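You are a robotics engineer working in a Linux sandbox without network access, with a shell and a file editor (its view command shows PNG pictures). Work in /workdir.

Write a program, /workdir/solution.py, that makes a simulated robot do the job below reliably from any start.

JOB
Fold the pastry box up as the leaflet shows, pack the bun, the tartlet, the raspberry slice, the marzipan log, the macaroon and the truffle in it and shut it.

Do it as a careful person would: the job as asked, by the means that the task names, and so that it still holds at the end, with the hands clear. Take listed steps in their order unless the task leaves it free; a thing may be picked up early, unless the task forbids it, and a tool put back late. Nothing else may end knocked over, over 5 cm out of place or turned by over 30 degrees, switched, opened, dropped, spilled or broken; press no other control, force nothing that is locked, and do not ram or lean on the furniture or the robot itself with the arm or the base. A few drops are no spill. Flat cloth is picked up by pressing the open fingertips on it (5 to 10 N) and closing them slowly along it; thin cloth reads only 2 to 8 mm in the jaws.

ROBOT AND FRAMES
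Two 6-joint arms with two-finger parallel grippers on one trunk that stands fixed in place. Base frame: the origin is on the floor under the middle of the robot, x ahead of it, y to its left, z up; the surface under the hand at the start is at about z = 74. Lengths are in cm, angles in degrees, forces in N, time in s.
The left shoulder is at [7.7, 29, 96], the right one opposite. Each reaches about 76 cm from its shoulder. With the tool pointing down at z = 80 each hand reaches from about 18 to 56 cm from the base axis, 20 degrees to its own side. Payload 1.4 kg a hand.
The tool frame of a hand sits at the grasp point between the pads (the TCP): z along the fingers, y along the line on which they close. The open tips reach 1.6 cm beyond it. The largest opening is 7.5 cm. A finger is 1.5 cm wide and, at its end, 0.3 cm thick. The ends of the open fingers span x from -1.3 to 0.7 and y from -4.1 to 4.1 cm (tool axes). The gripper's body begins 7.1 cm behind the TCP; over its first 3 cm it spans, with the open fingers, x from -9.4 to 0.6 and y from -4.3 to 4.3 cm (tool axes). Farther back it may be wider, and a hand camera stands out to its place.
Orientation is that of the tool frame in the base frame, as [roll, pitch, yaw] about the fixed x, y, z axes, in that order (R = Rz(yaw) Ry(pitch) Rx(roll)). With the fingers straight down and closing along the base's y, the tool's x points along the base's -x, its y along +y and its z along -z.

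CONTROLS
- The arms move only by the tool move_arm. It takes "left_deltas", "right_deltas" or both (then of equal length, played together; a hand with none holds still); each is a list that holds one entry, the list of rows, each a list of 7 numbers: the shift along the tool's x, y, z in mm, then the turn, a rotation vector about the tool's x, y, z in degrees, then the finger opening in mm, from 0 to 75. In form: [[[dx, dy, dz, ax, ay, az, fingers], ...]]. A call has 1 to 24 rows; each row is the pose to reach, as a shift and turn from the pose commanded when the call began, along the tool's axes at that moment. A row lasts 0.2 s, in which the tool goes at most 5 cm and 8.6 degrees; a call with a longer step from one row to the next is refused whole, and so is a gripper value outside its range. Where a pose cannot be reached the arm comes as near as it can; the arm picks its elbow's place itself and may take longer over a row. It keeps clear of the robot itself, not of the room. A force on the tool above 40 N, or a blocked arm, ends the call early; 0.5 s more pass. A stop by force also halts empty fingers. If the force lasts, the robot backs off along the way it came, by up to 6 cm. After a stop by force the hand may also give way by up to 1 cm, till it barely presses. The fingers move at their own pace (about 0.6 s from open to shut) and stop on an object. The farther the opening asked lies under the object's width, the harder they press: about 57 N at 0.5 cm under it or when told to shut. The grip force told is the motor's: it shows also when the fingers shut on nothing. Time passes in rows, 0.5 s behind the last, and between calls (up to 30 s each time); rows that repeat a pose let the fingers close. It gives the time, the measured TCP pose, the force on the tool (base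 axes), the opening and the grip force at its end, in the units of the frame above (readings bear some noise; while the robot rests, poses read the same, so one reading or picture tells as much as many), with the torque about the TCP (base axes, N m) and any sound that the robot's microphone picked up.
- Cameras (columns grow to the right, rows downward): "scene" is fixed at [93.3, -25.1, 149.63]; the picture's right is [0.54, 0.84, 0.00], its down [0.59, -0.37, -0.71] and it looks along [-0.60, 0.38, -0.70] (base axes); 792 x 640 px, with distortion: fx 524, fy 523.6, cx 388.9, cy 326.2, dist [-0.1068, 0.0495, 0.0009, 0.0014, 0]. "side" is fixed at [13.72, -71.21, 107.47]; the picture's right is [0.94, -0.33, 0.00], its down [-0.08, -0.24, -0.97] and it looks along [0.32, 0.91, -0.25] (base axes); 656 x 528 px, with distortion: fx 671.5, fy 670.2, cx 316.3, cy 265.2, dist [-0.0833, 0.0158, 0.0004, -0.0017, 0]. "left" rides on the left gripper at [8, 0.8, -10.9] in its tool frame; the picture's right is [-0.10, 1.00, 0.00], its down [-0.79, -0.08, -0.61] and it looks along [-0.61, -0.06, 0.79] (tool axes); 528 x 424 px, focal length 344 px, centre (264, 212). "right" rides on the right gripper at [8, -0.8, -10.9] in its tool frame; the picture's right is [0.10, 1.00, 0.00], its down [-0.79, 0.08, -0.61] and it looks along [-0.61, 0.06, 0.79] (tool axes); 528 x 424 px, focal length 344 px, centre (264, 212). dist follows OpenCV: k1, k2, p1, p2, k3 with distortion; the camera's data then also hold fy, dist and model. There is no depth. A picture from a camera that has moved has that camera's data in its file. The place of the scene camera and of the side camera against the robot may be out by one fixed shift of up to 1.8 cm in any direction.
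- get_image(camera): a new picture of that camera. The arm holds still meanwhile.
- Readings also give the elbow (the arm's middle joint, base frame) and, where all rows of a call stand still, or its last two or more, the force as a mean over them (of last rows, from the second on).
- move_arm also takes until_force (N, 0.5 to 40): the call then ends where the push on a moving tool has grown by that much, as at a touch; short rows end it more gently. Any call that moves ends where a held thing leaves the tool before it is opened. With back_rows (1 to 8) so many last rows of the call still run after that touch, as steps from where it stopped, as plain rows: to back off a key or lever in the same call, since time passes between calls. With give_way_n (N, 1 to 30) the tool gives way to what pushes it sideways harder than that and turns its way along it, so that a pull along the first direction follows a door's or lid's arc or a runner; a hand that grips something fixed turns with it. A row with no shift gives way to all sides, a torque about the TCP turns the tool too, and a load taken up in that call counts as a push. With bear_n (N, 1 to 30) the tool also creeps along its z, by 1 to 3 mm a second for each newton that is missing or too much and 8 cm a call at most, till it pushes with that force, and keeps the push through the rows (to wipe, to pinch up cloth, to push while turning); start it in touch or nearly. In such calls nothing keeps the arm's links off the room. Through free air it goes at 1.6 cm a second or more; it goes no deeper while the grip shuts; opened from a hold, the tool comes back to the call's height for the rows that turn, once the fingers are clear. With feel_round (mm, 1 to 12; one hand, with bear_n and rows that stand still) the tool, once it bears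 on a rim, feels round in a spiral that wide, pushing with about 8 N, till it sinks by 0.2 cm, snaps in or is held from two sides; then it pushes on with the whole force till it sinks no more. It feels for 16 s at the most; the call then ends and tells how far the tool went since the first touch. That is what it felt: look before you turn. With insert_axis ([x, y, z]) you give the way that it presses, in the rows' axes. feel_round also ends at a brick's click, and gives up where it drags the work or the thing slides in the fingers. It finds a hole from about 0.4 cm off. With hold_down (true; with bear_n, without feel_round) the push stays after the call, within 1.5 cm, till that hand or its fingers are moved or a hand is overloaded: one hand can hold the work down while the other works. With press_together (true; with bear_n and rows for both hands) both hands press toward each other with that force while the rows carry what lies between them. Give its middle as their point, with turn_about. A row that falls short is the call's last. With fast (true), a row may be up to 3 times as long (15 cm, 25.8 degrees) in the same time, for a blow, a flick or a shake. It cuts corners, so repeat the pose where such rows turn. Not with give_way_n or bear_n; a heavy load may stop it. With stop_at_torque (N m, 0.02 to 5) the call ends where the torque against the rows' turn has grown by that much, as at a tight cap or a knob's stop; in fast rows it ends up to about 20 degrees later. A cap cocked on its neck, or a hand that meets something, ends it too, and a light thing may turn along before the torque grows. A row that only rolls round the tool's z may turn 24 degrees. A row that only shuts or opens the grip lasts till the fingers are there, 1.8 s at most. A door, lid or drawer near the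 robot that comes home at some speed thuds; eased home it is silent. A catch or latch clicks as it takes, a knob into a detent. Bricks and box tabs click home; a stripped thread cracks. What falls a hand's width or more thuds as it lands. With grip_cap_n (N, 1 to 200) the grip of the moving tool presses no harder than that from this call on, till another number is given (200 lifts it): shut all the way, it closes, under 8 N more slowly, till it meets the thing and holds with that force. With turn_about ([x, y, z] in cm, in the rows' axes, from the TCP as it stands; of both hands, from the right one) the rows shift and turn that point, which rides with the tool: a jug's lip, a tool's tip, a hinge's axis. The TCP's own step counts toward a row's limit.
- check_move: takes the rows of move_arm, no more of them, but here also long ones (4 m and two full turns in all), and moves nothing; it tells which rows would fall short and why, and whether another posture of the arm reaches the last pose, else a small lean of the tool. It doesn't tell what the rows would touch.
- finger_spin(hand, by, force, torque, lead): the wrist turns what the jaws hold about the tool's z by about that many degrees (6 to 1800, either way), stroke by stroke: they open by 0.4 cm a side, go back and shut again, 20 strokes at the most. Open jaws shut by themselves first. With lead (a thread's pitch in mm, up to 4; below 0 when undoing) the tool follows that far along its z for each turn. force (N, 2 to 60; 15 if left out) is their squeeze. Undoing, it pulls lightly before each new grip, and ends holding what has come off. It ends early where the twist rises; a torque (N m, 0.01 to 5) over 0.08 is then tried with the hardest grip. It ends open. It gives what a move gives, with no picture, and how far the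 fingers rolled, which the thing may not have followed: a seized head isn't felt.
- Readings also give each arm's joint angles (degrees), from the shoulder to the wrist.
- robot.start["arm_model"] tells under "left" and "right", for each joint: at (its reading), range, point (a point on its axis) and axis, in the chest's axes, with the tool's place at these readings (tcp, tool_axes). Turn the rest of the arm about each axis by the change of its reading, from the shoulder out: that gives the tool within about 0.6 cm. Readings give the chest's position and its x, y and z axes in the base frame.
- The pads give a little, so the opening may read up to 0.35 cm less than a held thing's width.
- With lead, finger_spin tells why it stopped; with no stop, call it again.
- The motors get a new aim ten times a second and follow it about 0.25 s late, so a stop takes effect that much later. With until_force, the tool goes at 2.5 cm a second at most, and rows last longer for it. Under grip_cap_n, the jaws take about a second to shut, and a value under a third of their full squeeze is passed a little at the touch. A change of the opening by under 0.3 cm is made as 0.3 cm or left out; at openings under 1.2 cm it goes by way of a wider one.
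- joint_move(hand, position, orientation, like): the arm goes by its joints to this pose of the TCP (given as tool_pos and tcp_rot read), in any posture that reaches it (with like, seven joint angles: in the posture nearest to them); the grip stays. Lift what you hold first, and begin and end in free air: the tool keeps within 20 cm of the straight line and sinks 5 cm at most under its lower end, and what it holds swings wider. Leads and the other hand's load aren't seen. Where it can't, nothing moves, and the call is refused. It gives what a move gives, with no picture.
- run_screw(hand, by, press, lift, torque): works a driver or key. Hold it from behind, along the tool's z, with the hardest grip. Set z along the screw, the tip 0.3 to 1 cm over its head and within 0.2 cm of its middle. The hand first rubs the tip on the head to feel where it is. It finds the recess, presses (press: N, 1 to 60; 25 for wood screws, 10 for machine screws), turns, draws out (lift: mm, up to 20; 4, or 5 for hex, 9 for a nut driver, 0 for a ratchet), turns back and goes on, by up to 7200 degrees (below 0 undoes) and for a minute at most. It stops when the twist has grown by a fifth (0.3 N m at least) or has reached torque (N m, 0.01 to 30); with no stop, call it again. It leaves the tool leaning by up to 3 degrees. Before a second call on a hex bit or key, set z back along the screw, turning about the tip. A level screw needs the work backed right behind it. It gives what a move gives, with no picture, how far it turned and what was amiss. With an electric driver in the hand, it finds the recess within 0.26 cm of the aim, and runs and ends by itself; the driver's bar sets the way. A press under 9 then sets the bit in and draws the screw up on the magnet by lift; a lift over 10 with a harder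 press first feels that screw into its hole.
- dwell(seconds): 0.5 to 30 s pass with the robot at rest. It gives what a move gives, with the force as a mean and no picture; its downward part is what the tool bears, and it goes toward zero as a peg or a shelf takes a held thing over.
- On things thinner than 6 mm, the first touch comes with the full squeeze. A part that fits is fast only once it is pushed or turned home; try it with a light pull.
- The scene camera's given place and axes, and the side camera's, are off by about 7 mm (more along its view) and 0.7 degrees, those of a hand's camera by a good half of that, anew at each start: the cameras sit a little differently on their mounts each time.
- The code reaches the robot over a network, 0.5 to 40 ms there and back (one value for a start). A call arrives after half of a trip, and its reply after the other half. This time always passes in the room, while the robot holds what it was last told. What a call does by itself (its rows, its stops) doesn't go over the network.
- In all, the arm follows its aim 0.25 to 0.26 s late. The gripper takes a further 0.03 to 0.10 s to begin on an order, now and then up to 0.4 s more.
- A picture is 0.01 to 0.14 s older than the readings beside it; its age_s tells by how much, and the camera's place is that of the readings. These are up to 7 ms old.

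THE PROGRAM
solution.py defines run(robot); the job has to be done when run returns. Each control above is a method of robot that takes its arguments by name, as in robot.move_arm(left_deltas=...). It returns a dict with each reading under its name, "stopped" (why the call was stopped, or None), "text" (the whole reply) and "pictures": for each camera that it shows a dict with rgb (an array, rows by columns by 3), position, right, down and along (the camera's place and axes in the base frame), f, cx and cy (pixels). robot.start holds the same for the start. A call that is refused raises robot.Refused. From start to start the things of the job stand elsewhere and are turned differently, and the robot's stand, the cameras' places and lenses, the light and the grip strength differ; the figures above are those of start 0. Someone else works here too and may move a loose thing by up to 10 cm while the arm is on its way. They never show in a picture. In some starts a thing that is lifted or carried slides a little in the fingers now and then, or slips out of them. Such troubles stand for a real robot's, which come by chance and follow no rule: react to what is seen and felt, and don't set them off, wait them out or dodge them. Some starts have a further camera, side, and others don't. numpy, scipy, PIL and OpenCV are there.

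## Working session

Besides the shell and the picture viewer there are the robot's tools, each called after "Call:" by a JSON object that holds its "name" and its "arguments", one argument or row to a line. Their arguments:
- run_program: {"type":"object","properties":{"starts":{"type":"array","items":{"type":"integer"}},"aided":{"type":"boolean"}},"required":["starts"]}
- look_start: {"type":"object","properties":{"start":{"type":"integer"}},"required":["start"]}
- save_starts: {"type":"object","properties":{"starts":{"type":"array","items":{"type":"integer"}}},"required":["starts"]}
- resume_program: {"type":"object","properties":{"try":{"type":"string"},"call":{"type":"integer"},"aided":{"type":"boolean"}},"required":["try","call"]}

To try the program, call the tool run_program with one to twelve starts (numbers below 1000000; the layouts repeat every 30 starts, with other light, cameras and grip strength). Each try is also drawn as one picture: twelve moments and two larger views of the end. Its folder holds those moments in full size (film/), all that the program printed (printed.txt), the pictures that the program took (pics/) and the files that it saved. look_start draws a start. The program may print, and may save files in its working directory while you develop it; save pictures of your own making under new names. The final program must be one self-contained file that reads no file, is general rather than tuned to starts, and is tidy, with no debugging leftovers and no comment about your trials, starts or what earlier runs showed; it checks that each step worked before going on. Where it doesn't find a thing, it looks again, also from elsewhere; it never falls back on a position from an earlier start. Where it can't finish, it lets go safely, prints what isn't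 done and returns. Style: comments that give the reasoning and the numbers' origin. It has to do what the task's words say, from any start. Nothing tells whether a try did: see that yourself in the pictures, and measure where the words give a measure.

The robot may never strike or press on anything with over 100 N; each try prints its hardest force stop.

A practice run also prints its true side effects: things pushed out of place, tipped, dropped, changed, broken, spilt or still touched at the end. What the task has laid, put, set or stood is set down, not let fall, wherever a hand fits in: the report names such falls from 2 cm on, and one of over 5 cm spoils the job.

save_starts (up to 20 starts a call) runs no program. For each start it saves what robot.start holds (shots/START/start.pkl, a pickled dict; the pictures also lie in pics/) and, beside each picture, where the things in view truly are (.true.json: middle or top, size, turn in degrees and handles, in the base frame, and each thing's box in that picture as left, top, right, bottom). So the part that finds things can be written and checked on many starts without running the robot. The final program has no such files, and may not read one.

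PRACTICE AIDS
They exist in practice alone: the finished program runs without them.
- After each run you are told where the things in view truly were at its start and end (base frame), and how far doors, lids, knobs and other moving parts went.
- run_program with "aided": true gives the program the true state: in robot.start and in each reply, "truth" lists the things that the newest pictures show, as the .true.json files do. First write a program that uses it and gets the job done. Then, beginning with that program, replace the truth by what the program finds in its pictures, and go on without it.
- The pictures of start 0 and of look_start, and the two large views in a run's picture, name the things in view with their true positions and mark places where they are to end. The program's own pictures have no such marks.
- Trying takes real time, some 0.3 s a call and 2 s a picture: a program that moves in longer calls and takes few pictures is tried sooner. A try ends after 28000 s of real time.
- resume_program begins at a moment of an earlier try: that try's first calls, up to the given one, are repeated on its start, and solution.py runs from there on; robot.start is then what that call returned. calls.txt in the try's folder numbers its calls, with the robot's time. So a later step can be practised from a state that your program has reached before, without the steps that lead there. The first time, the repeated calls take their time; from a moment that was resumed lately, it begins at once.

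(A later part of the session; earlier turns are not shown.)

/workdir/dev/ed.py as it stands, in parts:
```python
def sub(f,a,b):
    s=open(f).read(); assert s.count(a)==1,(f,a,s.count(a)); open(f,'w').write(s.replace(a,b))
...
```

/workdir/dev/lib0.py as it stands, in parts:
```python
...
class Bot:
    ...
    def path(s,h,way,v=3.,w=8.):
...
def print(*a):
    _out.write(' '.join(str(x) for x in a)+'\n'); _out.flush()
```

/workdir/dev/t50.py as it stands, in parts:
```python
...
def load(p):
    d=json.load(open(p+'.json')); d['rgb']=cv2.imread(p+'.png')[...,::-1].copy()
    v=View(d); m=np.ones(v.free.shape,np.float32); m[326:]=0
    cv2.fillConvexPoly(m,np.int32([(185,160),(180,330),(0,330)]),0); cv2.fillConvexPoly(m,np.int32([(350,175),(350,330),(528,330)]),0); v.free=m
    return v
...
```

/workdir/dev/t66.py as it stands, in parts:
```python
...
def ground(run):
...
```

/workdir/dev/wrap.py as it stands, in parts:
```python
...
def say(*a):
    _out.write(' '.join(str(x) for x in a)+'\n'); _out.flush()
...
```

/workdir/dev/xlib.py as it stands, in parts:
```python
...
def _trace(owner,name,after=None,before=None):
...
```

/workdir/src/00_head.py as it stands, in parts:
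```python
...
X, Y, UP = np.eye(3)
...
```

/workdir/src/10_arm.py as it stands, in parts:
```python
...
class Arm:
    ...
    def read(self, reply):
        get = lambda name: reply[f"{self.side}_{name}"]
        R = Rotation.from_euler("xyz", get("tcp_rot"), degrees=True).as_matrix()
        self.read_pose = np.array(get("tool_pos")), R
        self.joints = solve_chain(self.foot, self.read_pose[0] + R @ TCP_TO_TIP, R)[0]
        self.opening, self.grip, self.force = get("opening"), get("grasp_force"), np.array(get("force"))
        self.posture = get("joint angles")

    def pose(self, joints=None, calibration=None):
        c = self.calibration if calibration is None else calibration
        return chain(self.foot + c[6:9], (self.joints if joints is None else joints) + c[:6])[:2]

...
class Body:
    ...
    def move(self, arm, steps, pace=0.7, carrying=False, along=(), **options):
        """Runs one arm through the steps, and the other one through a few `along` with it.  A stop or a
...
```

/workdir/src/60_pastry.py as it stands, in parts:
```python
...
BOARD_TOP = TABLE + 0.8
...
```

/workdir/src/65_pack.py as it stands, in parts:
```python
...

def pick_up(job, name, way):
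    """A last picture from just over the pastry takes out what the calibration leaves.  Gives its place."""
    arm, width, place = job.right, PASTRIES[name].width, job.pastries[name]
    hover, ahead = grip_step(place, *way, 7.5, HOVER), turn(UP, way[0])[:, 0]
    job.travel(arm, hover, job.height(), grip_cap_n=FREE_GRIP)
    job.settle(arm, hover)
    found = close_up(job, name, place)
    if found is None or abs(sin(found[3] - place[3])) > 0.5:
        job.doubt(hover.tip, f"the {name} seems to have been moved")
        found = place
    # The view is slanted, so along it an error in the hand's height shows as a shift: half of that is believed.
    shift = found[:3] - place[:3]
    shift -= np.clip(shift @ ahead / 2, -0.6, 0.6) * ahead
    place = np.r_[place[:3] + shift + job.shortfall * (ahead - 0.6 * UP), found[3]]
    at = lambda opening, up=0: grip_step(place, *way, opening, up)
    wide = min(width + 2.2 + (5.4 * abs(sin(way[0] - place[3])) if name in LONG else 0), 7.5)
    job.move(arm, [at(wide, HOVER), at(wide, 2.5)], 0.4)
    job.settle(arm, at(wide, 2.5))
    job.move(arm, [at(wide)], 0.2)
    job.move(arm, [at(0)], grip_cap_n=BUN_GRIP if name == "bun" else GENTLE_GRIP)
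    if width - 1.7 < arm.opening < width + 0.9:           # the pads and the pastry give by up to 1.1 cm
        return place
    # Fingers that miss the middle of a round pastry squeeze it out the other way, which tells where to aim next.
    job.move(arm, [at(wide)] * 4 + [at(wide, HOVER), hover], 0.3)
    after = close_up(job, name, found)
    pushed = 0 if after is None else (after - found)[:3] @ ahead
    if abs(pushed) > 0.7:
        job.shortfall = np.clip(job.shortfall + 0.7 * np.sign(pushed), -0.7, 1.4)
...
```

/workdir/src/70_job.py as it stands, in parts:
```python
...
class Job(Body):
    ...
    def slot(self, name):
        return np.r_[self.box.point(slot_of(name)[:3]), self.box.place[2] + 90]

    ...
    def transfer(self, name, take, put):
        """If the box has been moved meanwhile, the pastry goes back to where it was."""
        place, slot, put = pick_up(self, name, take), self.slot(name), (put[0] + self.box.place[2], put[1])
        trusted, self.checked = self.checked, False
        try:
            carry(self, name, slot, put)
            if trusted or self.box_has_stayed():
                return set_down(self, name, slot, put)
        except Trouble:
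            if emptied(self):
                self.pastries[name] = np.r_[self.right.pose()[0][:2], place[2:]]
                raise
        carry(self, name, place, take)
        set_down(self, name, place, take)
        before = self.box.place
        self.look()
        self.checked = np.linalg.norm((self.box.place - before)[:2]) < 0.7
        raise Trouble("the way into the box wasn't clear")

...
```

```bash
cd /workdir; cat dev/build2.py; cat dev/build.py; ls dev | tr '\n' ' '; cat dev/t70.py; cat dev/t71.py
```

```text
# build2.py exp run:call ... : several resumes in one file, chosen by the clock
import sys,glob,pickle,base64
src=''.join(open(f).read() for f in sorted(glob.glob('/workdir/src/*.py')))
R={}
for a in sys.argv[2:]:
    run,n=a.split(':'); d=glob.glob(f'/workdir/runs/{run}*')[0]; M=pickle.load(open(d+'/marks.pkl','rb')); log=pickle.load(open(d+'/log.pkl','rb'))
    if not n.isdigit(): n,b=M[n]
    else:
        n=int(n); D=pickle.loads(max([m for m in M.values() if m[0]<=n],key=lambda m:m[0])[1])
        st=[e for e in log if e[0]==n+1][0][4]; D['T']=[e for e in log if e[0]==n][0][5]; D['box']=(st['place'],st['angles']); D['arms']=st['arms']; b=pickle.dumps(D)
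    rep=[e for e in log if e[0]<=n and 'left_tool_pos' in e[3]][-1]
    R[tuple(rep[3]['left_tool_pos'])+tuple(rep[3]['right_tool_pos'])]=(n,base64.b64encode(b).decode()); print('resume',d.split('/')[-1],n,rep[0],[e[1] for e in log if e[0]==n])
code=src+open('/workdir/dev/wrap.py').read()+open('/workdir/dev/xlib.py').read()+f'\nRESUMES={R!r}\n'+'''
_run=run
def run(robot):
    global RESUME
    p=np.r_[robot.start['left_tool_pos'],robot.start['right_tool_pos']]; RESUME=RESUMES[min(RESUMES,key=lambda k:abs(p-k).sum())]; _run(robot)
'''+open(f'/workdir/dev/{sys.argv[1]}.py').read()
compile(code,'s','exec'); open('/workdir/solution.py','w').write(code)
import sys,glob,pickle,base64
src=''.join(open(f).read() for f in sorted(glob.glob('/workdir/src/*.py')))
res=None
if len(sys.argv)>2:
    d=glob.glob(f'/workdir/runs/{sys.argv[2]}*')[0]; M=pickle.load(open(d+'/marks.pkl','rb'))
    if sys.argv[3].isdigit():
        n=int(sys.argv[3]); D=pickle.loads(max([m for m in M.values() if m[0]<=n],key=lambda m:m[0])[1]); log=pickle.load(open(d+'/log.pkl','rb'))
        st=[e for e in log if e[0]==n+1][0][4]; D['T']=[e for e in log if e[0]==n][0][5]; D['box']=(st['place'],st['angles']); D['arms']=st.get('arms') or [dict(calibration=c,sure=False) for c in st['cal']]; b=pickle.dumps(D)
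    else: n,b=M[sys.argv[3]]
    res=(n,base64.b64encode(b).decode()); print('resume',d.split('/')[-1],n)
code=src+open('/workdir/dev/wrap.py').read()+open('/workdir/dev/xlib.py').read()+f'\nRESUME={res!r}\n'+open(f'/workdir/dev/{sys.argv[1]}.py').read()
compile(code,'s','exec'); open('/workdir/solution.py','w').write(code)
build.py build2.py cal1.py cal2.py cal3.py cals.py cmds.py draw.py dups.py dv.py e1.py e10.py e11.py e2.py e3.py e4.py e5.py e6.py e7.py e8.py e9.py ed.py feas.py feas2.py fitk.py fr.py kin0.py l.sh lag.py latch.py lib0.py lib1.py lib2.py lk.py locks.py looks.py mont.py off.py old_30_vision.py old_50_fold.py old_60_pastry.py old_xlib.py p2.py pdata.py pics.py pinches.py pload.py rect0.py rect1.py rect2.py s.sh stops.py sum.py t1.py t10.py t11.py t12.py t13.py t14.py t15.py t16.py t17.py t18.py t19.py t2.py t20.py t21.py t22.py t23.py t24.py t25.py t26.py t27.py t28.py t29.py t3.py t30.py t31.py t32.py t33.py t34.py t35.py t36.py t37.py t38.py t39.py t4.py t40.py t41.py t5.py t50.py t51.py t52.py t53.py t54.py t55.py t56.py t57.py t58.py t59.py t6.py t60.py t61.py t62.py t63.py t64.py t65.py t66.py t67.py t7.py t70.py t71.py t72.py t8.py t9.py top.py top2.py tr.py vis0.py wrap.py wrapl.py x1.py x10.py x11.py x12.py x13.py x14.py x15.py x2.py x20.py x3.py x4.py x5.py x6.py x7.py x8.py x9.py x_shut057.py x_tuck046.py xlib.py # every grip on a pastry: opening, force, what followed, where the pastry truly was against the believed tip
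exec(open('/workdir/dev/off.py').read())
import pickle
out=[]
for d in sorted(sum([glob.glob(f'/workdir/runs/{a}_*') for a in sys.argv[1:]],[])):
    run=d.split('/')[-1]
    if not os.path.exists(d+'/log.pkl'): continue
    cache=d+'/grips.pkl'
    if os.path.exists(cache): out+=pickle.load(open(cache,'rb')); continue
    log=load(run); E={e[0]:e for e in log}; rows=[]
    picks=[e[0] for e in log if e[1]=='move_arm' and e[2].get('grip_cap_n',99)<7 and 'right_deltas' in e[2] and e[2]['right_deltas'][0][-1][6]<60]
    for p in picks:
        if p+1 not in E or 'right_tool_pos' not in E[p-1][3]: continue
        a=Arm('right',E[p][3]); a.calibration=E[p][4]['cal'][1]; tip,R=a.pose()
        T0,T1=E[p-1][5],E[p][5]
        name=min((k for k in PASTRIES if k in T0),key=lambda k:np.linalg.norm(np.array(T0[k]['centre'][:2])-tip[:2]))
        h=unit(-R[:,0]*[1,1,0]); c0=np.array(T0[name]['centre']); c1=np.array(T1[name]['centre'])
        nxt=[E[k] for k in range(p+1,p+9) if k in E and E[k][1]=='move_arm']
        seq=[(e[3]['right_opening'],e[3]['right_grasp_force'],e[3]['stopped'],e[5][name]['tilt'],e[5][name]['centre'][2]) for e in nxt]
        rows.append(dict(run=run,p=p,name=name,cap=E[p][2]['grip_cap_n'],reach=np.linalg.norm((tip-a.foot)[:2]),lean=np.degrees(np.arcsin(R[:,2]@h)),push=(c1-c0)@h,side=(c1-c0)@R[:,1],
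             ahead=(tip-c0)@h,z=tip[2]-T0[name]['foot_top_z'][0],o=E[p][3]['right_opening'],g=E[p][3]['right_grasp_force'],seq=seq,dt=E[p][3]['t']-E[p-1][3]['t'],foot=T1[name]['foot_top_z'][0]-T0[name]['foot_top_z'][0],cal=a.calibration,
             full=max(e[3].get('right_grasp_force',0) for e in log if e[1]=='move_arm')))
    pickle.dump(rows,open(cache,'wb')); out+=rows; del log,E
pickle.dump(out,open('/tmp/grips.pkl','wb'))
import pickle,sys
for r in pickle.load(open('/tmp/grips.pkl','rb')):
    if r['name'][:3] in sys.argv[1:]:
        s=r['seq']
        print(r['run'][:3],r['run'][-4:],r['p'],r['name'][:3],'cap%.1f'%r['cap'],'R%.0f l%.0f'%(r['reach'],r['lean']),'ah%.1f z%.2f'%(r['ahead'],r['z']),'push%.1f,%.1f'%(r['push'],r['side']),'dt%.1f'%r['dt'],'o%.2f g%.1f'%(r['o'],r['g']),'|',' '.join('%.2f/%.1f%s t%d'%(a,b,'!' if c else '',t) for a,b,c,t,z in s[:2]),'F%.0f'%r['full'])
```

```bash
cd /workdir; python dev/t70.py 097 098 099 101 2>&1 | tail -3; python dev/t71.py ras | cut -c1-150; ls runs | tail -60 | tr '\n' ' '
```

```text
097 2018 656 ras cap2.0 R45 l22 ah-0.8 z0.47 push-0.1,-0.1 dt2.3 o2.94 g1.3 | 4.85/0.1 t0 2.67/5.1 t0 F39
097 2018 658 ras cap2.0 R45 l22 ah-0.9 z0.39 push0.1,0.0 dt2.5 o2.67 g5.1 | 2.67/5.3 t0 2.67/4.3 t1 F39
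097 2018 664 ras cap2.0 R45 l22 ah-0.9 z0.41 push0.0,0.0 dt1.9 o2.90 g2.2 | 2.90/1.6 t0 2.90/1.8 t1 F39
097 2018 670 ras cap2.0 R45 l22 ah-0.8 z0.46 push0.0,0.0 dt1.7 o2.74 g6.3 | 2.71/4.0 t0 2.71/4.2 t0 F39
097 2018 676 ras cap3.5 R45 l22 ah-0.8 z0.39 push0.0,-0.1 dt1.9 o2.64 g5.9 | 2.64/5.3 t0 2.64/5.3 t0 F39
097 2018 682 ras cap3.5 R45 l22 ah-0.7 z0.42 push0.0,-0.1 dt1.9 o2.97 g2.2 | 2.94/2.9! t0 2.90/1.7 t0 F39
097 2018 688 ras cap3.5 R45 l22 ah-0.7 z0.45 push0.0,-0.1 dt2.4 o2.61 g5.6 | 2.61/6.0 t0 2.61/6.0 t1 F39
097 2018 694 ras cap2.0 R45 l22 ah-0.6 z0.41 push0.0,0.0 dt1.9 o2.94 g1.0 | 2.94/1.2 t0 2.94/1.7 t0 F39
097 2018 700 ras cap3.5 R45 l22 ah-0.6 z0.46 push0.0,0.0 dt2.2 o2.67 g4.2 | 2.67/4.9 t0 2.67/5.2 t0 F39
097 2018 701 ras cap3.5 R45 l22 ah-0.7 z0.46 push0.0,0.0 dt0.7 o2.67 g4.9 | 2.67/5.2 t0 2.67/4.7 t0 F39
097 2018 707 ras cap3.5 R45 l22 ah-0.7 z0.43 push-0.1,-0.0 dt2.3 o2.61 g5.2 | 2.90/2.0 t0 2.90/1.9 t0 F39
097 2018 708 ras cap3.5 R45 l22 ah-0.6 z0.35 push0.0,0.0 dt1.3 o2.90 g2.0 | 2.90/1.9 t0 2.90/2.0 t0 F39
097 2018 721 ras cap3.5 R45 l22 ah-0.6 z0.41 push0.0,-0.1 dt2.2 o2.64 g5.0 | 2.67/5.0 t0 2.67/5.2 t0 F39
097 2018 722 ras cap3.5 R45 l22 ah-0.7 z0.40 push0.0,0.0 dt0.8 o2.67 g5.0 | 2.67/5.2 t0 2.64/4.7 t0 F39
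099 2012 731 ras cap2.0 R42 l22 ah1.0 z0.31 push0.0,0.0 dt2.9 o2.61 g5.7 | 2.61/5.3 t0 2.61/5.9 t0 F61
099 2014 803 ras cap2.0 R49 l22 ah-1.4 z-0.12 push0.0,-0.2 dt2.7 o2.69 g5.3 | 2.69/4.5 t0 2.69/4.1 t1 F55
099 2018 695 ras cap2.0 R48 l22 ah-0.8 z0.27 push0.0,-0.1 dt2.3 o2.81 g10.3 | 2.67/5.0 t0 2.67/5.1 t0 F52
099 2019 726 ras cap2.0 R31 l22 ah-0.9 z0.38 push0.0,-0.2 dt2.6 o2.69 g4.2 | 2.69/4.6 t2 2.69/4.7 t1 F55
099 2026 741 ras cap2.0 R32 l22 ah-1.9 z0.35 push-0.0,-0.1 dt2.3 o2.85 g2.4 | 2.85/2.4 t1 2.85/2.4 t1 F53
099 2028 759 ras cap2.0 R25 l22 ah-1.4 z0.32 push-0.0,-0.2 dt2.5 o2.75 g3.9 | 2.75/3.1 t8 2.75/3.8 t6 F51
099 2030 893 ras cap2.0 R37 l22 ah-1.5 z0.31 push0.1,0.1 dt3.0 o2.59 g5.9 | 2.59/6.4 t6 2.59/6.4 t0 F58
099 2032 746 ras cap2.0 R38 l22 ah0.3 z0.37 push0.0,-0.2 dt2.3 o2.70 g4.5 | 2.70/3.6 t11 2.70/3.7 t7 F54
099 2032 777 ras cap2.0 R38 l22 ah0.2 z0.38 push-0.0,-0.1 dt2.3 o2.70 g6.0 | 2.66/4.5 t11 2.66/5.1 t7 F54
099 2033 681 ras cap2.0 R37 l22 ah-0.1 z0.29 push0.0,0.0 dt2.1 o2.72 g7.0 | 2.67/4.3 t0 2.67/5.0 t0 F60
099 2036 740 ras cap2.0 R41 l22 ah0.8 z0.33 push0.0,0.0 dt2.3 o2.94 g1.5 | 2.94/1.6 t0 2.94/1.7 t0 F51
099 2039 735 ras cap2.0 R27 l22 ah1.0 z0.45 push-0.4,0.0 dt4.0 o2.68 g4.3 | 2.72/4.2 t1 2.72/4.8 t1 F59
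101 3004 696 ras cap2.0 R50 l22 ah-2.9 z0.48 push0.1,-0.1 dt2.4 o2.92 g1.0 | 2.92/1.8 t1 2.92/1.4 t1 F55
101 3006 662 ras cap2.0 R51 l22 ah-1.7 z0.37 push-0.1,-0.1 dt2.3 o2.92 g1.2 | 2.92/1.3 t1 2.92/1.9 t1 F53
101 3012 777 ras cap2.0 R38 l22 ah-0.6 z0.33 push0.0,-0.1 dt2.9 o2.60 g5.8 | 2.60/6.3 t5 2.60/5.9 t1 F60
101 3017 805 ras cap2.0 R42 l22 ah0.6 z0.40 push-0.0,-0.2 dt2.3 o2.81 g4.7 | 2.76/3.1 t5 2.76/3.2 t2 F54
101 3019 761 ras cap2.0 R42 l22 ah1.1 z0.46 push0.0,0.0 dt2.2 o2.76 g7.9 | 2.69/4.4 t1 2.69/4.0 t0 F54
101 3027 808 ras cap2.0 R51 l22 ah-0.1 z0.30 push0.0,-0.1 dt2.1 o2.86 g6.3 | 2.70/4.6 t4 2.70/4.3 t1 F54
096_start2016 096_start2017 096_start2018 096_start2019 096_start2021 096_start2022 096_start2023 096_start2024 096_start2025 097_start2018 098_start2012 098_start2014 098_start2018 098_start2019 098_start2026 098_start2027 098_start2028 098_start2030 098_start2032 098_start2033 098_start2036 098_start2039 099_start2012 099_start2014 099_start2018 099_start2019 099_start2026 099_start2027 099_start2028 099_start2030 099_start2032 099_start2033 099_start2036 099_start2039 100_start3000 100_start3001 100_start3002 100_start3003 100_start3004 100_start3005 100_start3006 100_start3007 100_start3008 100_start3009 100_start3017 100_start3028 101_start3004 101_start3006 101_start3012 101_start3017 101_start3019 101_start3027 102_start3017 103_start3006 104_start3012 105_start2014 106_start3017 107_start3006 108_start3012 109_start2014 
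```

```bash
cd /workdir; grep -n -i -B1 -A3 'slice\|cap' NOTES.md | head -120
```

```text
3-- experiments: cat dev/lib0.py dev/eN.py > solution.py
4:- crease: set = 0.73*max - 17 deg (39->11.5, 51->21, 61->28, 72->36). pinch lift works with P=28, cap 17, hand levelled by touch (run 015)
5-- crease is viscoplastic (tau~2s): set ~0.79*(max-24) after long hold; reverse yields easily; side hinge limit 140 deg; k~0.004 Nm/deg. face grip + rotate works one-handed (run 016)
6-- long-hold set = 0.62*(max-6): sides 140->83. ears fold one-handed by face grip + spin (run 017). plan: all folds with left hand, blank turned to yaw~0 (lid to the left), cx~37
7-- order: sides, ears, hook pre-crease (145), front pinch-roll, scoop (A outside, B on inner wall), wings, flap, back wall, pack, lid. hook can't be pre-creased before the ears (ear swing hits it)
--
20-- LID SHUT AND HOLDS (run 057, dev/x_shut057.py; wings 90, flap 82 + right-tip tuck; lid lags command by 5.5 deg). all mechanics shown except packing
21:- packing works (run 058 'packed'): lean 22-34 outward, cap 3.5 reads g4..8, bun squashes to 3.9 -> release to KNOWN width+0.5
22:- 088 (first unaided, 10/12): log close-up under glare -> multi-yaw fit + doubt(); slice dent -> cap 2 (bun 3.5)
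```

```bash
cd /workdir; cat dev/x15.py; cat dev/xlib.py | head -70; python - <<'E'
import pickle
for r in ('101_start3017','101_start3012'):
    log=pickle.load(open(f'runs/{r}/log.pkl','rb'))
    e=log[-1]; print(e[5]['bun']); print(e[5]['raspberry slice'])
E
```

```text
def main(job):
    r=job.robot; job.pastries=job.left_out(); arm=job.right; r.verbose=False
    for name in ('raspberry slice','tartlet','marzipan log','bun'):
        for _ in range(3):
            try:
                place=job.locate(name,everywhere=True); w,take,put=choose_grip(job,name,place); place=pick_up(job,name,take); break
            except Trouble as e: say('>>',e); job.retreat()
        at=lambda o,up=0: grip_step(place,*take,o,up); W=PASTRIES[name].width
        trials=[(2,0,.1),(2,0,.1),(2,0,.2),(3.5,0,.1),(3.5,0,.1),(3.5,0,.05),(2,2.75,None),(3.5,2.75,None),(3.5,2.85,None),(200,2.85,None),(3.5,2.75,None)] if 'slice' in name else [(2,0,.1),(3.5,0,.1),(2,0,.2)]
        for cap,first,less in trials:
            job.move(arm,[at(W+1.6)]*4); job.move(arm,[at(first)],grip_cap_n=cap); out=[(arm.opening,arm.grip)]
            hold=first if less is None else arm.opening-less
            for steps in ([at(hold)]*3,[at(hold,3),at(hold,1.2)]*4,[at(hold,3),at(hold,1.2)]*4,[at(hold,0)]*2):
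                try: job.move(arm,steps,0.3,carrying=True)
                except Trouble as e: say('>>',e)
                out.append((arm.opening,arm.grip)+(round(r.T[name]['foot_top_z'][0]-74.8,1),))
            say('>> X',name[:4],cap,first,less,*out)
        job.move(arm,[at(W+1.6)]*4+[at(W+1.6,5)])
# tracing of the real program
def _trace(owner,name,after=None,before=None):
    f=owner[name] if isinstance(owner,dict) else getattr(owner,name)
    def g(*a,**k):
        if before: before(*a,**k)
        try: out=f(*a,**k)
        except Trouble as e:
            if before: say('>> Trouble in',name,str(e)[:110])
            raise
        if after: after(out,*a,**k)
        return out
    if isinstance(owner,dict): owner[name]=g
    else: setattr(owner,name,g)
def _short(a): return ' '.join((f'H{x.point[0]:.0f},{x.point[1]:.0f}f{x.flip}' if isinstance(x,Hinge) else f'{x:.0f}' if isinstance(x,float) else x.side if isinstance(x,Arm) else str(x)) for x in a)
for _n in('pinch_up','overfold','flatten','fold_ear','hold_down','scoop_hook','lift_front','raise_front','lock_front','lift_lid','raise_back','shut_lid'):
    _trace(globals(),_n,before=lambda job,*a,_n=_n,**k: say('>>',job.robot.n,_n,_short(a)))
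_LAST=[None]
_trace(globals(),'make_out',after=lambda out,*a: _LAST.__setitem__(0,out))
def _looked(out,job,*g):
    r=job.robot; names=[n for x in g for n in x[-1]]; f=_LAST[0]
    if 'pastry box' not in r.T: return say('>>',r.n,'look',job.box.place,*[f'{SHORT[n]}={job.box.angles[n]:.0f}' for n in names],f's{f.support:.2f}')
    b=r.box(); e=job.box.place-b.place; e[2]=wrap(e[2])
    say('>>',r.n,'look @%.1f,%.1f,%.0f err %.1f,%.1f,%.1f'%(*job.box.place,*e),*[f'{SHORT[n]}={job.box.angles[n]:.0f}/{b.angles[n]:.0f}' for n in NAMES[1:] if n in names or abs(job.box.angles[n]-b.angles[n])>6],f's{f.support:.2f}')
    if 'wall top' in names and len(names)==1: b.angles['wall top']+=b.angles['inner wall']
    if TRUE_ANGLES: job.box.angles.update({n:b.angles[n] for n in names})
_trace(Job,'look',after=_looked)
_trace(Job,'slide',before=lambda job,h,a,path: say('>>',job.robot.n,'slide',_short([h]),path[-1].round(0),len(path)))
_trace(globals(),'plan_slide',after=lambda out,*a: say('>> plan %.2f'%out[0]))
_trace(globals(),'comfort',after=lambda out,g,b,p,n: len(p)==1 and out[0][0]<.55 and say('>> comfort %.2f'%out[0][0]))
_trace(Job,'calibrate',after=lambda out,job,arm,*d: say('>>',job.robot.n,'cal',arm.side,bool(out),arm.calibration[:9].round(1)))
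_trace(globals(),'solve_calibration',after=lambda out,arm,s,*a: say('>> mis',out[2].round(1)))
_trace(Job,'approach',before=lambda *a: None)
def _bear(out,job):
    r=job.robot
    if 'pastry box' in r.T: r.offset=job.box.place-r.box().place; r.offset[2]=wrap(r.offset[2])
    say('>> bearings',job.box.place,r.offset,'edge',job.ground.edge)
_trace(Job,'get_bearings',after=_bear)
def _true(job,n):
    t=job.robot.T.get(n); return None if t is None else np.r_[t['centre'][:2]+job.robot.offset[:2],t['foot_top_z'][0],t['yaw']]
def _perr(job,n,p):
    t=_true(job,n)
    if t is None or p is None: return ''
    e=p-t; e[3]=wrap(2*e[3])/2*(n in LONG); k=job.robot.T[n]['tilt']
    return ('e%.1f,%.1f'%tuple(e[:2]) if abs(e[:2]).max()>.65 else '')+(' z%.1f'%e[2] if abs(e[2])>.25 else '')+(' a%.0f'%e[3] if abs(e[3])>10 else '')+(' tilt%d'%k if k>5 else '')
_trace(Job,'locate',after=lambda out,job,n,**k: say('>> P',job.robot.n,n[:3],'?' if out is None else ('in ' if job.box.holds(out[:3]) else '')+_perr(job,n,out)))
_trace(globals(),'choose_grip',after=lambda out,job,n,p: say('>> grip %.2f'%out[0],out[1] and np.round(out[1]),out[2]) or out[0]<.6 and say('>> P grip%.1f'%out[0]))
_trace(globals(),'pick_up',after=lambda out,job,n,w: say('>> P pick',_perr(job,n,out),'o%.1f'%job.right.opening),before=lambda *a:None)
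_trace(globals(),'carry',before=lambda *a:None)
_trace(globals(),'set_down',before=lambda *a:None)
_trace(Job,'box_has_stayed',after=lambda out,job: out or say('>> P BOX MOVED'))
TRUE_ANGLES=False
STAGES=dict(bearings=lambda j:j.get_bearings(),sides=lambda j:j.fold_sides(),rcal=lambda j:j.calibrate_right(),ears=lambda j:j.fold_ears(),hook=lambda j:j.crease_hook(),front=lambda j:j.fold_front(),
  wings=lambda j:[j.fold_flap(n,86) for n in('left lid wing','right lid wing')],flap=lambda j:j.fold_flap('lid flap',74),back=lambda j:j.fold_back(),pack=lambda j:[j.pack(n) for n in PASTRIES]+[j.pack_strays()],shut=lambda j:j.shut())
def stages(job,a,b):
    k=list(STAGES)
    for n in k[k.index(a):k.index(b)+1]: STAGES[n](job); job.robot.mark(n)
{'name': 'bun', 'centre': [28.9, 20.0, 75.3], 'size': [5.0, 5.0, 2.0], 'yaw': -124.0, 'tilt': 0, 'foot_top_z': [74.3, 76.3]}
{'name': 'raspberry slice', 'centre': [34.2, 13.7, 75.2], 'size': [5.4, 3.2, 1.8], 'yaw': -90.0, 'tilt': 0, 'foot_top_z': [74.3, 76.1]}
{'name': 'bun', 'centre': [32.6, 18.8, 75.3], 'size': [5.0, 5.0, 2.0], 'yaw': -126.0, 'tilt': 0, 'foot_top_z': [74.3, 76.3]}
{'name': 'raspberry slice', 'centre': [37.6, 12.1, 75.2], 'size': [5.4, 3.2, 1.8], 'yaw': -95.0, 'tilt': 0, 'foot_top_z': [74.3, 76.1]}
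```

```bash
cd /workdir; cat dev/wrap.py; cat runs/097_start2018/out.txt | cut -c1-220 | head -60
```

```text
# ================= dev only =================
import zlib, pickle, base64, time, traceback
np.set_printoptions(precision=2, suppress=True, linewidth=200)
_out=open('out.txt','w')
def say(*a):
    _out.write(' '.join(str(x) for x in a)+'\n'); _out.flush()
SHORT={'front wall':'F','wall top':'T','inner wall':'I','back wall':'B','lid':'L','lid flap':'LF','right side':'rS','left side':'lS','right front ear':'rFE','left front ear':'lFE','right back ear':'rBE','left back ear':'lBE','right lid wing':'rW','left lid wing':'lW'}
class Logged:
    def __init__(s,robot,n0=0):
        s.r=robot; s.start=robot.start; s.Refused=robot.Refused; s.n=n0; s.log=[]; s.T={}; s.shown={}; s.job=None; s.marks={}; s.offset=np.zeros(3); s.verbose=True; s.sides=['left']; s.see(robot.start)
    def see(s,rep):
        t=rep.get('truth') or []
        for x in (t if isinstance(t,list) else t['things']): s.T[x['name']]=x
    def __getattr__(s,name):
        def call(**k):
            rep=getattr(s.r,name)(**k); s.n+=1; s.see(rep); j=s.job
            st=None if j is None or getattr(j,'box',None) is None else dict(place=j.box.place.copy(),angles=dict(j.box.angles),cal=[j.left.calibration.copy(),j.right.calibration.copy()],arms=[{k:getattr(a,k) for k in('calibration','aim','aim_opening','sure')} for a in(j.left,j.right)])
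            s.log.append((s.n,name,k,dict(rep),st,dict(s.T)))
            if name=='move_arm': s.sides=[h for h in('left','right') if h+'_deltas' in k]
            if name not in('get_image','check_move'):
                odd=[l for l in rep['text'].split('\n') if l and not l.startswith(('t:','left_','right_','chest','left joints allow','right joints allow','stops so far'))]
                if odd: say('   NOTE',s.n,' | '.join(odd)[:170])
                if s.verbose and j is not None and getattr(j,'box',None) is not None:
                    pass
                    for h in getattr(s,'sides',['left']):
                        arm=getattr(j,h); arm.read(rep); s.line(arm,rep)
            return rep
        return call
    def box(s):
        t=s.T['pastry box']; b=Box(np.r_[t['centre'][:2],t['yaw']]+s.offset)
        for n in NAMES[1:]: b.angles[n]=s.T.get('pastry box '+n,{}).get('now',0.)
        return b
    def line(s,arm,rep):
        b=s.box() if 'pastry box' in s.T else s.job.box; tip,R=arm.pose(); p=(tip-b.origin)@b.R; ch=[]
        if 'pastry box' in s.T:
            for n in NAMES[1:]:
                if abs(b.angles[n]-s.shown.get(n,0))>.7: ch.append(f'{SHORT[n]}={b.angles[n]:.{int(n in("wall top","inner wall") and b.angles[n]>65)}f}'); s.shown[n]=b.angles[n]
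            t=s.T['pastry box']; pl=np.r_[b.place,t['tilt']]
            if np.abs(pl-s.shown.get('pl',0)).max()>.25: ch.append('@%.1f,%.1f,%.1f t%.0f'%tuple(pl)); s.shown['pl']=pl
        z=b.R.T@R[:,2]; f=b.R.T@np.array(rep.get(arm.side+'_mean force',arm.force))
        say(f"{s.n} {arm.side[0]} {p[0]:.1f},{p[1]:.1f},{p[2]:.2f} z{np.degrees(np.arcsin(z[0])):.0f},{np.degrees(np.arcsin(z[1])):.0f} o{arm.opening:.2f} g{arm.grip:.0f} f{f[0]:.0f},{f[1]:.0f},{f[2]:.0f}",*ch)
    def mark(s,name):
        j=s.job; say('== MARK',name,s.n)
        s.marks[name]=(s.n,pickle.dumps(dict(T=s.T,offset=s.offset,arms=[{k:getattr(a,k) for k in('calibration','aim','aim_opening','sure')} for a in(j.left,j.right)],box=(j.box.place,j.box.angles),extra=dict(mount=j.mount,ground=zlib.compress(pickle.dumps(j.ground.__dict__)),pastries=getattr(j,'pastries',None) and {k:tuple(v) for k,v in j.pastries.items()}))))
def run(robot):
    r=Logged(robot,RESUME[0] if RESUME else 0); job=(Job if 'Job' in globals() else Body)(r); r.job=job
    if RESUME:
        d=pickle.loads(base64.b64decode(RESUME[1])); r.T={**d['T'],**r.T}; r.offset=d.get('offset',np.zeros(3))
        for a,x in zip((job.left,job.right),d['arms']): a.__dict__.update(x)
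        job.box=Box(*d['box']); job.mount=d['extra']['mount']; job.ground=Ground.__new__(Ground); job.ground.__dict__.update(pickle.loads(zlib.decompress(d['extra']['ground'])))
        r.marks['resumed']=(RESUME[0],base64.b64decode(RESUME[1]))
    try: main(job)
    except GiveUp as e: say('!! GiveUp',e)
    except Exception: say('!!'+traceback.format_exc()[-900:])
    finally: say('END',r.n,r.log[-1][3].get('t') if r.log else 0); pickle.dump(r.log,open('log.pkl','wb')); pickle.dump(r.marks,open('marks.pkl','wb'))
645 l -9.6,28.8,22.03 z0,0 o0.00 g38 f-0,1,2 F=90 T=81.0 I=98.0 B=43 L=7 LF=79 rS=90 rFE=90 rBE=90 rW=91 lS=90 lFE=90 lBE=90 lW=90 @35.0,17.0,1.9 t0
>> P 649 ras 
>> grip 0.98 [69. 22.] (90, 22)
>> P pick  o2.9
>> X rasp 2 0 0.1 (2.67, 5.1) (2.67, 5.3, 0.0) (2.67, 4.3, 1.5) (2.67, 4.8, 1.5) (2.67, 4.4, 0.1)
>> X rasp 2 0 0.1 (2.9, 2.2) (2.9, 1.6, 0.0) (2.9, 1.8, 1.6) (2.9, 1.6, 1.5) (2.9, 2.0, 0.1)
>> X rasp 2 0 0.2 (2.74, 6.3) (2.71, 4.0, 0.0) (2.71, 4.2, 1.6) (2.71, 4.1, 1.5) (2.71, 4.0, 0.0)
>> X rasp 3.5 0 0.1 (2.64, 5.9) (2.64, 5.3, 0.0) (2.64, 5.3, 1.5) (2.64, 5.6, 1.6) (2.64, 5.2, 0.1)
   NOTE 683 stopped in row 1 (right hand): the held thing left the tool; the commanded pose is now the measured one
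>> stopped in row 1 (right hand): the held thing left the tool; the commanded pose is now the measured one
>> X rasp 3.5 0 0.1 (2.97, 2.2) (2.94, 2.9, 0.0) (2.9, 1.7, 1.5) (2.9, 1.5, 1.5) (2.9, 2.0, 0.1)
>> X rasp 3.5 0 0.05 (2.61, 5.6) (2.61, 6.0, 0.0) (2.61, 6.0, 1.5) (2.61, 6.1, 1.5) (2.61, 5.5, 0.0)
>> X rasp 2 2.75 None (2.94, 1.0) (2.94, 1.2, 0.0) (2.94, 1.7, 1.5) (2.94, 1.8, 1.5) (2.94, 1.5, 0.1)
   NOTE 700 stopped in row 1 (right hand): the held thing left the tool; the commanded pose is now the measured one
>> X rasp 3.5 2.75 None (2.67, 4.9) (2.67, 5.2, 0.0) (2.67, 4.7, 1.4) (2.67, 4.2, 1.5) (2.67, 4.7, 0.0)
   NOTE 707 stopped in row 1 (right hand): the held thing left the tool; the commanded pose is now the measured one
>> X rasp 3.5 2.85 None (2.9, 2.0) (2.9, 1.9, 0.0) (2.9, 2.0, 1.5) (2.9, 2.3, 1.4) (2.9, 2.1, 0.0)
   NOTE 714 stopped in row 1 (right hand): the held thing left the tool; the commanded pose is now the measured one
>> X rasp 200 2.85 None (2.74, 3.4) (2.74, 3.6, 0.0) (2.74, 4.0, 1.6) (2.74, 4.0, 1.7) (2.74, 3.4, 0.1)
   NOTE 721 stopped in row 1 (right hand): the held thing left the tool; the commanded pose is now the measured one
>> X rasp 3.5 2.75 None (2.67, 5.0) (2.67, 5.2, 0.0) (2.64, 4.7, 1.5) (2.64, 5.4, 1.3) (2.64, 5.3, 0.0)
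>> P 731 tar 
>> grip 1.00 [20 22] (90, 22)
>> P pick  o4.8
>> X tart 2 0 0.1 (4.75, 4.8) (4.75, 4.8, 0.0) (4.75, 4.7, 1.4) (4.75, 4.8, 1.3) (4.75, 4.6, 0.0)
>> X tart 3.5 0 0.1 (4.75, 4.3) (4.75, 4.9, 0.0) (4.75, 5.3, 1.3) (4.75, 4.5, 1.3) (4.75, 5.0, 0.0)
>> X tart 2 0 0.2 (4.82, 3.0) (4.82, 2.6, 0.0) (4.82, 2.7, 1.5) (4.82, 3.2, 1.4) (4.82, 2.9, 0.1)
>> P 759 mar 
>> grip 0.98 [69. 26.] (80, 28)
>> P pick  o2.5
>> X marz 2 0 0.1 (2.44, 6.1) (2.44, 6.2, 0.0) (2.44, 5.9, 1.4) (2.44, 6.2, 1.4) (2.44, 5.5, 0.0)
>> X marz 3.5 0 0.1 (2.44, 5.5) (2.44, 5.5, 0.0) (2.44, 4.8, 1.3) (2.44, 5.3, 1.4) (2.44, 5.4, 0.0)
>> X marz 2 0 0.2 (2.44, 5.8) (2.44, 6.3, 0.0) (2.44, 5.9, 1.4) (2.44, 6.0, 1.4) (2.44, 5.7, 0.1)
>> P 788 bun 
>> grip 1.00 [30 22] (90, 22)
>> P pick  o4.5
>> X bun 2 0 0.1 (4.29, 5.4) (4.22, 3.7, 0.0) (4.22, 3.1, 1.6) (4.22, 3.0, 1.7) (4.22, 2.7, 0.3)
>> X bun 3.5 0 0.1 (4.42, 11.7) (4.26, 3.7, 0.0) (4.26, 2.7, 1.5) (4.26, 2.7, 1.5) (4.26, 3.4, 0.0)
>> X bun 2 0 0.2 (4.26, 5.0) (4.22, 2.9, 0.0) (4.22, 3.1, 1.3) (4.22, 3.4, 1.5) (4.22, 3.3, 0.0)
END 815 2010.9
```

```bash
cd /workdir; cat > dev/t73.py <<'E'
# phase of the closing steps: the opening asked before a capped shut against where the fingers end
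import pickle,glob,sys,os,numpy as np
out=[]
for d in sorted(sum([glob.glob(f'/workdir/runs/{a}_*') for a in sys.argv[1:]],[])):
    if not os.path.exists(d+'/grips.pkl'): continue
    rows=pickle.load(open(d+'/grips.pkl','rb')); log=pickle.load(open(d+'/log.pkl','rb')); E={e[0]:e for e in log}
    for r in rows:
        p=r['p']; k=p-1
        while k in E and E[k][1]!='move_arm': k-=1
        if k not in E or 'right_deltas' not in E[k][2]: continue
        out.append((r['name'][:3],E[k][2]['right_deltas'][0][-1][6]/10,E[k][3]['right_opening'],r['cap'],r['seq'][0][0],np.mean([s[1] for s in r['seq'][:2]]),d[-9:],p,E[p][2]['right_deltas'][0][-1][6]))
    del log,E
pickle.dump(out,open('/tmp/phase.pkl','wb'))
for n in ('ras','mar','tar','mac','tru','bun'):
    print(n,*['%.2f(%.2f)>%.2f/%.1f'%(o[1]%.3,o[2]-o[1],o[4],o[5]) for o in sorted(out,key=lambda o:o[1]%.3) if o[0]==n and o[8]==0 and o[4]>1])
E
python dev/t73.py 097 099 101
```

```text
ras 0.00(-0.02)>2.72/4.5 0.00(0.05)>2.67/4.8 0.00(-0.05)>2.90/1.7 0.00(0.02)>2.71/4.1 0.00(0.02)>2.64/5.3 0.00(0.05)>2.94/2.3 0.00(0.02)>2.61/6.0 0.01(-0.01)>2.70/3.7 0.01(-0.03)>2.67/4.7 0.01(-0.05)>2.66/4.8 0.01(-0.01)>2.92/1.6 0.01(-0.03)>2.92/1.6 0.01(-0.03)>2.61/5.6 0.02(-0.03)>2.94/1.6 0.03(0.03)>2.69/4.3 0.03(0.05)>2.67/5.0 0.04(-0.03)>2.70/4.4 0.04(0.03)>2.75/3.5 0.05(0.00)>4.85/2.6 0.05(-0.06)>2.69/4.2 0.07(0.02)>2.76/3.2 0.08(-0.03)>2.59/6.4 0.09(-0.03)>2.60/6.1 0.10(0.01)>2.85/2.4 0.26(0.03)>2.69/4.7
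mar 0.00(-0.01)>2.44/6.1 0.00(0.06)>2.44/5.2 0.00(-0.04)>2.44/6.1 0.00(-0.01)>2.51/5.2 0.01(0.02)>2.45/6.2 0.02(0.04)>2.46/5.0 0.02(-0.02)>2.45/5.5 0.02(-0.05)>2.44/5.8 0.03(-0.04)>4.19/3.1 0.04(0.02)>2.47/5.0 0.05(0.00)>2.51/2.8 0.05(-0.05)>2.46/6.4 0.06(0.04)>2.49/4.5 0.06(0.02)>2.53/2.5 0.08(0.00)>2.46/4.7 0.09(0.01)>2.48/4.2 0.10(0.00)>2.52/2.1 0.10(-0.04)>2.51/3.0 0.12(-0.01)>2.50/4.5 0.18(0.02)>2.53/2.5 0.19(-0.03)>2.52/1.7
tar 0.00(0.26)>6.53/2.4 0.00(0.02)>4.76/3.9 0.00(0.00)>1.82/0.1 0.00(0.00)>7.48/0.0 0.00(-0.03)>4.73/3.7 0.00(-0.01)>4.79/3.6 0.00(0.02)>4.80/4.6 0.00(-0.06)>4.79/4.9 0.00(0.01)>4.85/1.9 0.00(0.01)>4.78/4.0 0.00(0.00)>4.82/2.2 0.00(0.23)>4.72/5.1 0.00(-0.01)>4.77/4.2 0.00(0.24)>4.72/4.6 0.00(0.02)>4.85/2.2 0.00(0.02)>4.76/3.5 0.00(-0.04)>4.84/3.0 0.00(0.00)>4.84/2.0 0.00(0.01)>4.83/2.2 0.00(0.00)>4.77/3.8 0.30(-0.07)>4.75/4.8 0.30(-0.07)>4.75/5.1 0.30(-0.07)>4.82/2.7
mac 0.00(0.01)>3.59/4.4 0.00(-0.01)>3.64/2.2 0.00(-0.03)>3.63/2.9 0.00(0.01)>3.55/1.3 0.00(0.00)>3.65/2.0 0.00(-0.02)>3.52/2.0 0.00(-0.01)>3.59/4.7 0.00(-0.02)>3.49/2.2 0.00(-0.04)>3.54/4.2 0.00(0.01)>3.56/2.8 0.00(0.00)>3.64/2.2 0.00(-0.01)>3.55/2.4 0.00(0.01)>7.49/0.1 0.00(-0.03)>3.55/4.7 0.00(-0.02)>3.56/4.9 0.00(0.00)>3.30/5.5 0.00(-0.02)>7.49/0.1 0.00(-0.02)>3.57/4.0 0.00(-0.05)>3.55/5.2
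tru 0.10(0.00)>3.08/5.1 0.10(-0.01)>3.08/5.5 0.10(0.01)>3.10/5.7 0.10(0.00)>3.08/5.3 0.10(0.05)>3.19/2.3 0.10(0.01)>3.09/4.3 0.10(0.01)>3.16/3.0 0.10(-0.03)>3.10/5.6 0.10(0.00)>3.09/5.0 0.10(-0.01)>3.10/4.3 0.10(-0.02)>3.08/5.0 0.10(-0.02)>3.11/5.9 0.10(0.00)>3.08/5.2 0.10(-0.01)>3.01/6.3 0.10(-0.01)>3.09/5.6 0.10(-0.01)>3.11/6.2 0.10(0.00)>3.09/4.8
bun 0.00(-0.01)>6.57/2.7 0.00(0.02)>4.37/2.3 0.00(0.00)>7.48/0.1 0.00(-0.03)>4.03/5.2 0.00(-0.01)>4.36/2.1 0.00(0.02)>4.37/2.2 0.00(-0.02)>4.33/2.2 0.00(0.01)>1.46/0.0 0.00(0.01)>4.01/4.7 0.00(0.01)>4.35/2.4 0.00(0.25)>1.15/0.6 0.00(-0.04)>4.36/2.5 0.00(-0.02)>4.19/2.8 0.00(-0.04)>4.34/2.6 0.00(0.00)>4.36/2.2 0.00(0.02)>4.22/3.6 0.00(0.02)>1.64/2.1 0.00(0.02)>1.64/12.7 0.00(0.02)>1.17/0.1 0.00(0.02)>4.06/4.9 0.00(-0.01)>4.12/4.2 0.00(-0.02)>1.26/20.9 0.00(-0.02)>1.77/0.1 0.00(0.00)>3.44/7.2 0.00(-0.02)>2.29/5.0 0.00(-0.02)>3.46/7.4 0.00(0.01)>4.38/2.4 0.00(-0.02)>4.35/2.7 0.30(-0.03)>4.22/3.4 0.30(0.03)>4.26/3.2 0.30(-0.07)>4.22/3.0
```

```bash
cd /workdir; python - <<'E'
exec(open('dev/ed.py').read())
B='/workdir/src/65_pack.py'
sub(B,'''def pick_up(job, name, way):
    """A last picture from just over the pastry takes out what the calibration leaves.  Gives its place."""
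''','''def touch_down(job, at):
    """The height at which the fingertips meet the ground.  Pictures leave it in doubt by up to 0.8 cm, enough to
    take the bun by its dome.  A step of 0.5 cm that sinks less than half as far has touched, with 8 N at most."""
    arm, before = job.right, np.inf
    for up in np.arange(0.3, -1.8, -0.5):
        job.move(arm, [at(up)] * 2, 0.2)
        tip, R = arm.pose()
        height = tip[2] - 0.7 * abs(R[2, 0])             # the lower edge of the leaning fingers
        if before - height < 0.22:
            break
        before = height
    return height


def pick_up(job, name, way):
    """A last picture from just over the pastry and a touch beside it take out what the calibration leaves.
    Gives its place as this hand finds it."""
''')
sub(B,"job.shortfall * (ahead - 0.6 * UP)","job.shortfall * ahead")
sub(B,'''    job.move(arm, [at(wide)], 0.2)
''','''    place[2] = touch_down(job, partial(at, wide))
    job.move(arm, [at(wide, 1), at(wide)], 0.2)
''')
sub(J,'''        trusted, self.checked = self.checked, False
''','''        slot[2] += place[2] - self.pastries[name][2]     # the hand's height errs as much there as here
        trusted, self.checked = self.checked, False
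''')
E
grep -n 'pastries\[' src/*.py; grep -n 'def at_level' -A8 src/60_pastry.py;  grep -n 'def holds' -A6 src/*.py; grep -n 'def find_pastries' -A22 src/60_pastry.py
```

```text
src/65_pack.py:97:    arm, width, place = job.right, PASTRIES[name].width, job.pastries[name]
src/65_pack.py:167:    job.pastries[name] = place
src/70_job.py:390:            yield self.pastries[name]
src/70_job.py:408:                    self.pastries[name] = found[name]
src/70_job.py:424:        slot[2] += place[2] - self.pastries[name][2]     # the hand's height errs as much there as here
src/70_job.py:432:                self.pastries[name] = np.r_[self.right.pose()[0][:2], place[2:]]
src/70_job.py:475:                self.pastries[name] = found[name]
136:def at_level(view, place, level):
137-    """One picture tells the line of sight well and the range poorly, so the range is taken from the level."""
138-    ray = place[:3] + UP - view.eye
139-    return np.r_[place[:3] + ray * (level - place[2]) / ray[2], place[3]]
140-
141-
142-def refine(view, name, spot, yaws, box):
143-    """The place by this spot, with one of these yaws, that looks most like the pastry, and how sure that is."""
144-    near = np.r_[spot[:3], 0] + grid(*[np.linspace(-1, 1, 9)] * 2, [0], yaws)
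src/20_model.py:131:    def holds(self, points, half=(9.15, 8.15)):
src/20_model.py-132-        """Whether points lie over the base."""
src/20_model.py-133-        return (abs((points - self.origin) @ self.R)[..., :2] < half).all(-1)
src/20_model.py-134-
src/20_model.py-135-    def step(self, step):
src/20_model.py-136-        """A step given in the box's frame, in the base frame."""
src/20_model.py-137-        turned = lambda v: None if v is None else self.R @ v
171:def find_pastries(view, centre, span, box, least=SURE):
172-    """The places of the pastries that show within span of the centre.  The surest choose first, so that
173-    none is taken for another."""
174-    spots, found = spots_in_view(view, centre, span, box), {}
175-    options = [option for name in PASTRIES for option in candidates(view, name, spots, box)]
176-    for sure, name, place in sorted(options, key=lambda option: -option[0]):
177-        apart = all(np.linalg.norm((place - other)[:2]) > 3.5 for other in found.values())
178-        if sure > least and name not in found and apart:
179-            found[name] = place
180-    return found
181-
182-
```

```bash
cd /workdir; python dev/wrapl.py; python dev/dups.py; cat >> dev/xlib.py <<'E'
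_trace(globals(),'touch_down',after=lambda out,job,at: say('>> P touch %.2f'%(out-BOARD_TOP)))
E
python dev/build2.py x9 101_start3017:back 101_start3006:back 101_start3012:back 099_start2014:back
```

```text
dups []
unused ['HOOKS', 'half_planes', 'run']
resume 101_start3017 657 656 ['get_image']
resume 101_start3006 560 559 ['get_image']
resume 101_start3012 718 717 ['get_image']
resume 099_start2014 706 705 ['get_image']
```

Call:
{"name": "resume_program", "arguments": {
  "try": "101_start3017",
  "call": 657,
  "aided": true
}}

```text
start 3017: the program ran to its end; ended at 2019 s after 177 calls; force stops 0; side effects: none; picture: runs/110_start3017/film.png
truly, at the start (base frame, cm): pastry box middle [40.8, 26.6, 74.1], turned -99.0 degrees; bun middle [41.1, -20.9, 75.8], turned 162.0 degrees; pastry box inside top [41.0, 26.6, 74.3], turned -99.0 degrees; tartlet middle [32.0, -17.9, 75.6], turned 162.0 degrees; raspberry slice middle [43.7, -12.8, 75.7], turned 162.0 degrees; marzipan log middle [34.6, -9.8, 75.9], turned 162.0 degrees; macaroon middle [46.4, -4.8, 75.9], turned 162.0 degrees; truffle middle [37.3, -1.7, 75.9], turned 162.0 degrees; pastry box right front ear middle [28.5, 16.8, 74.1], turned to -0.0 degrees (shut 90.0, open 0.0); pastry box right side middle [39.1, 15.2, 74.1], turned to 0.0 degrees (shut 90.0, open 0.0); pastry board middle [39.2, -11.3, 74.4], turned 162.0 degrees; pastry box front wall middle [30.4, 28.2, 74.1], turned to -0.0 degrees (shut 90.0, open 0.0); pastry box wall top middle [27.6, 28.6, 74.1], turned to -0.0 degrees (shut 90.0, open 0.0); pastry box inner wall middle [25.0, 29.0, 74.1], turned to 0.0 degrees (shut 90.0, open 0.0); pastry box right back ear middle [49.5, 13.7, 74.1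], turned to 0.0 degrees (shut 90.0, open 0.0); pastry box back wall middle [51.3, 25.1, 74.1], turned to -0.0 degrees (shut 90.0, open 0.0)
truly, at the end (base frame, cm): bun middle [30.8, 19.4, 75.3], turned -127.0 degrees; tartlet middle [31.1, 13.2, 75.1], turned -137.0 degrees; marzipan log middle [35.8, 19.7, 75.4], turned -90.0 degrees; pastry box left lid wing middle [26.2, 16.8, 77.0], turned to 90.2 degrees (shut 90.0, open 0.0); pastry box left side middle [25.7, 16.4, 76.6], turned to 89.5 degrees (shut 90.0, open 0.0); pastry box left back ear middle [28.2, 24.3, 76.6], turned to 89.5 degrees (shut 90.0, open 0.0); pastry box lid middle [34.9, 17.4, 78.9], turned to 93.0 degrees (shut 90.0, open 0.0); pastry box back wall middle [34.6, 24.9, 76.6], turned to 87.4 degrees (shut 90.0, open 0.0); pastry box wall top middle [35.1, 8.8, 79.0], turned to 81.0 degrees (shut 90.0, open 0.0); pastry box lid flap middle [35.1, 9.6, 76.9], turned to 86.7 degrees (shut 90.0, open 0.0); pastry box inner wall middle [35.1, 9.2, 76.7], turned to 98.0 degrees (shut 90.0, open 0.0); pastry box front wall middle [35.1, 8.5, 76.6], turned to 89.5 degrees (shut 90.0, open 0.0); pastry box right side middle [44.1, 16.9, 76.6], turned to 89.5 degrees (shut 90.0, open 0.0); pastry board middle [39.2, -11.4, 74.4], turned 162.0 degrees
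truly, parts that move: pastry box right front ear turns from 90 (shut) to 0 (open) degrees: -0 at the start, -0 to 89.9 on the way, 89.6 at the end; pastry box right side turns from 90 (shut) to 0 (open) degrees: 0 at the start, 0 to 90.5 on the way, 89.5 at the end; pastry box front wall turns from 90 (shut) to 0 (open) degrees: -0 at the start, -0 to 89.5 on the way, 89.5 at the end; pastry box wall top turns from 90 (shut) to 0 (open) degrees: -0 at the start, -0 to 81 on the way, 81 at the end; pastry box inner wall turns from 90 (shut) to 0 (open) degrees: 0 at the start, 0 to 98.1 on the way, 98 at the end; pastry box right back ear turns from 90 (shut) to 0 (open) degrees: 0 at the start, 0 to 90 on the way, 89.4 at the end; pastry box back wall turns from 90 (shut) to 0 (open) degrees: -0 at the start, -0 to 90.5 on the way, 87.4 at the end; pastry box left lid wing turns from 90 (shut) to 0 (open) degrees: 90.2 at the start, 90.2 to 90.2 on the way, 90.2 at the end
```

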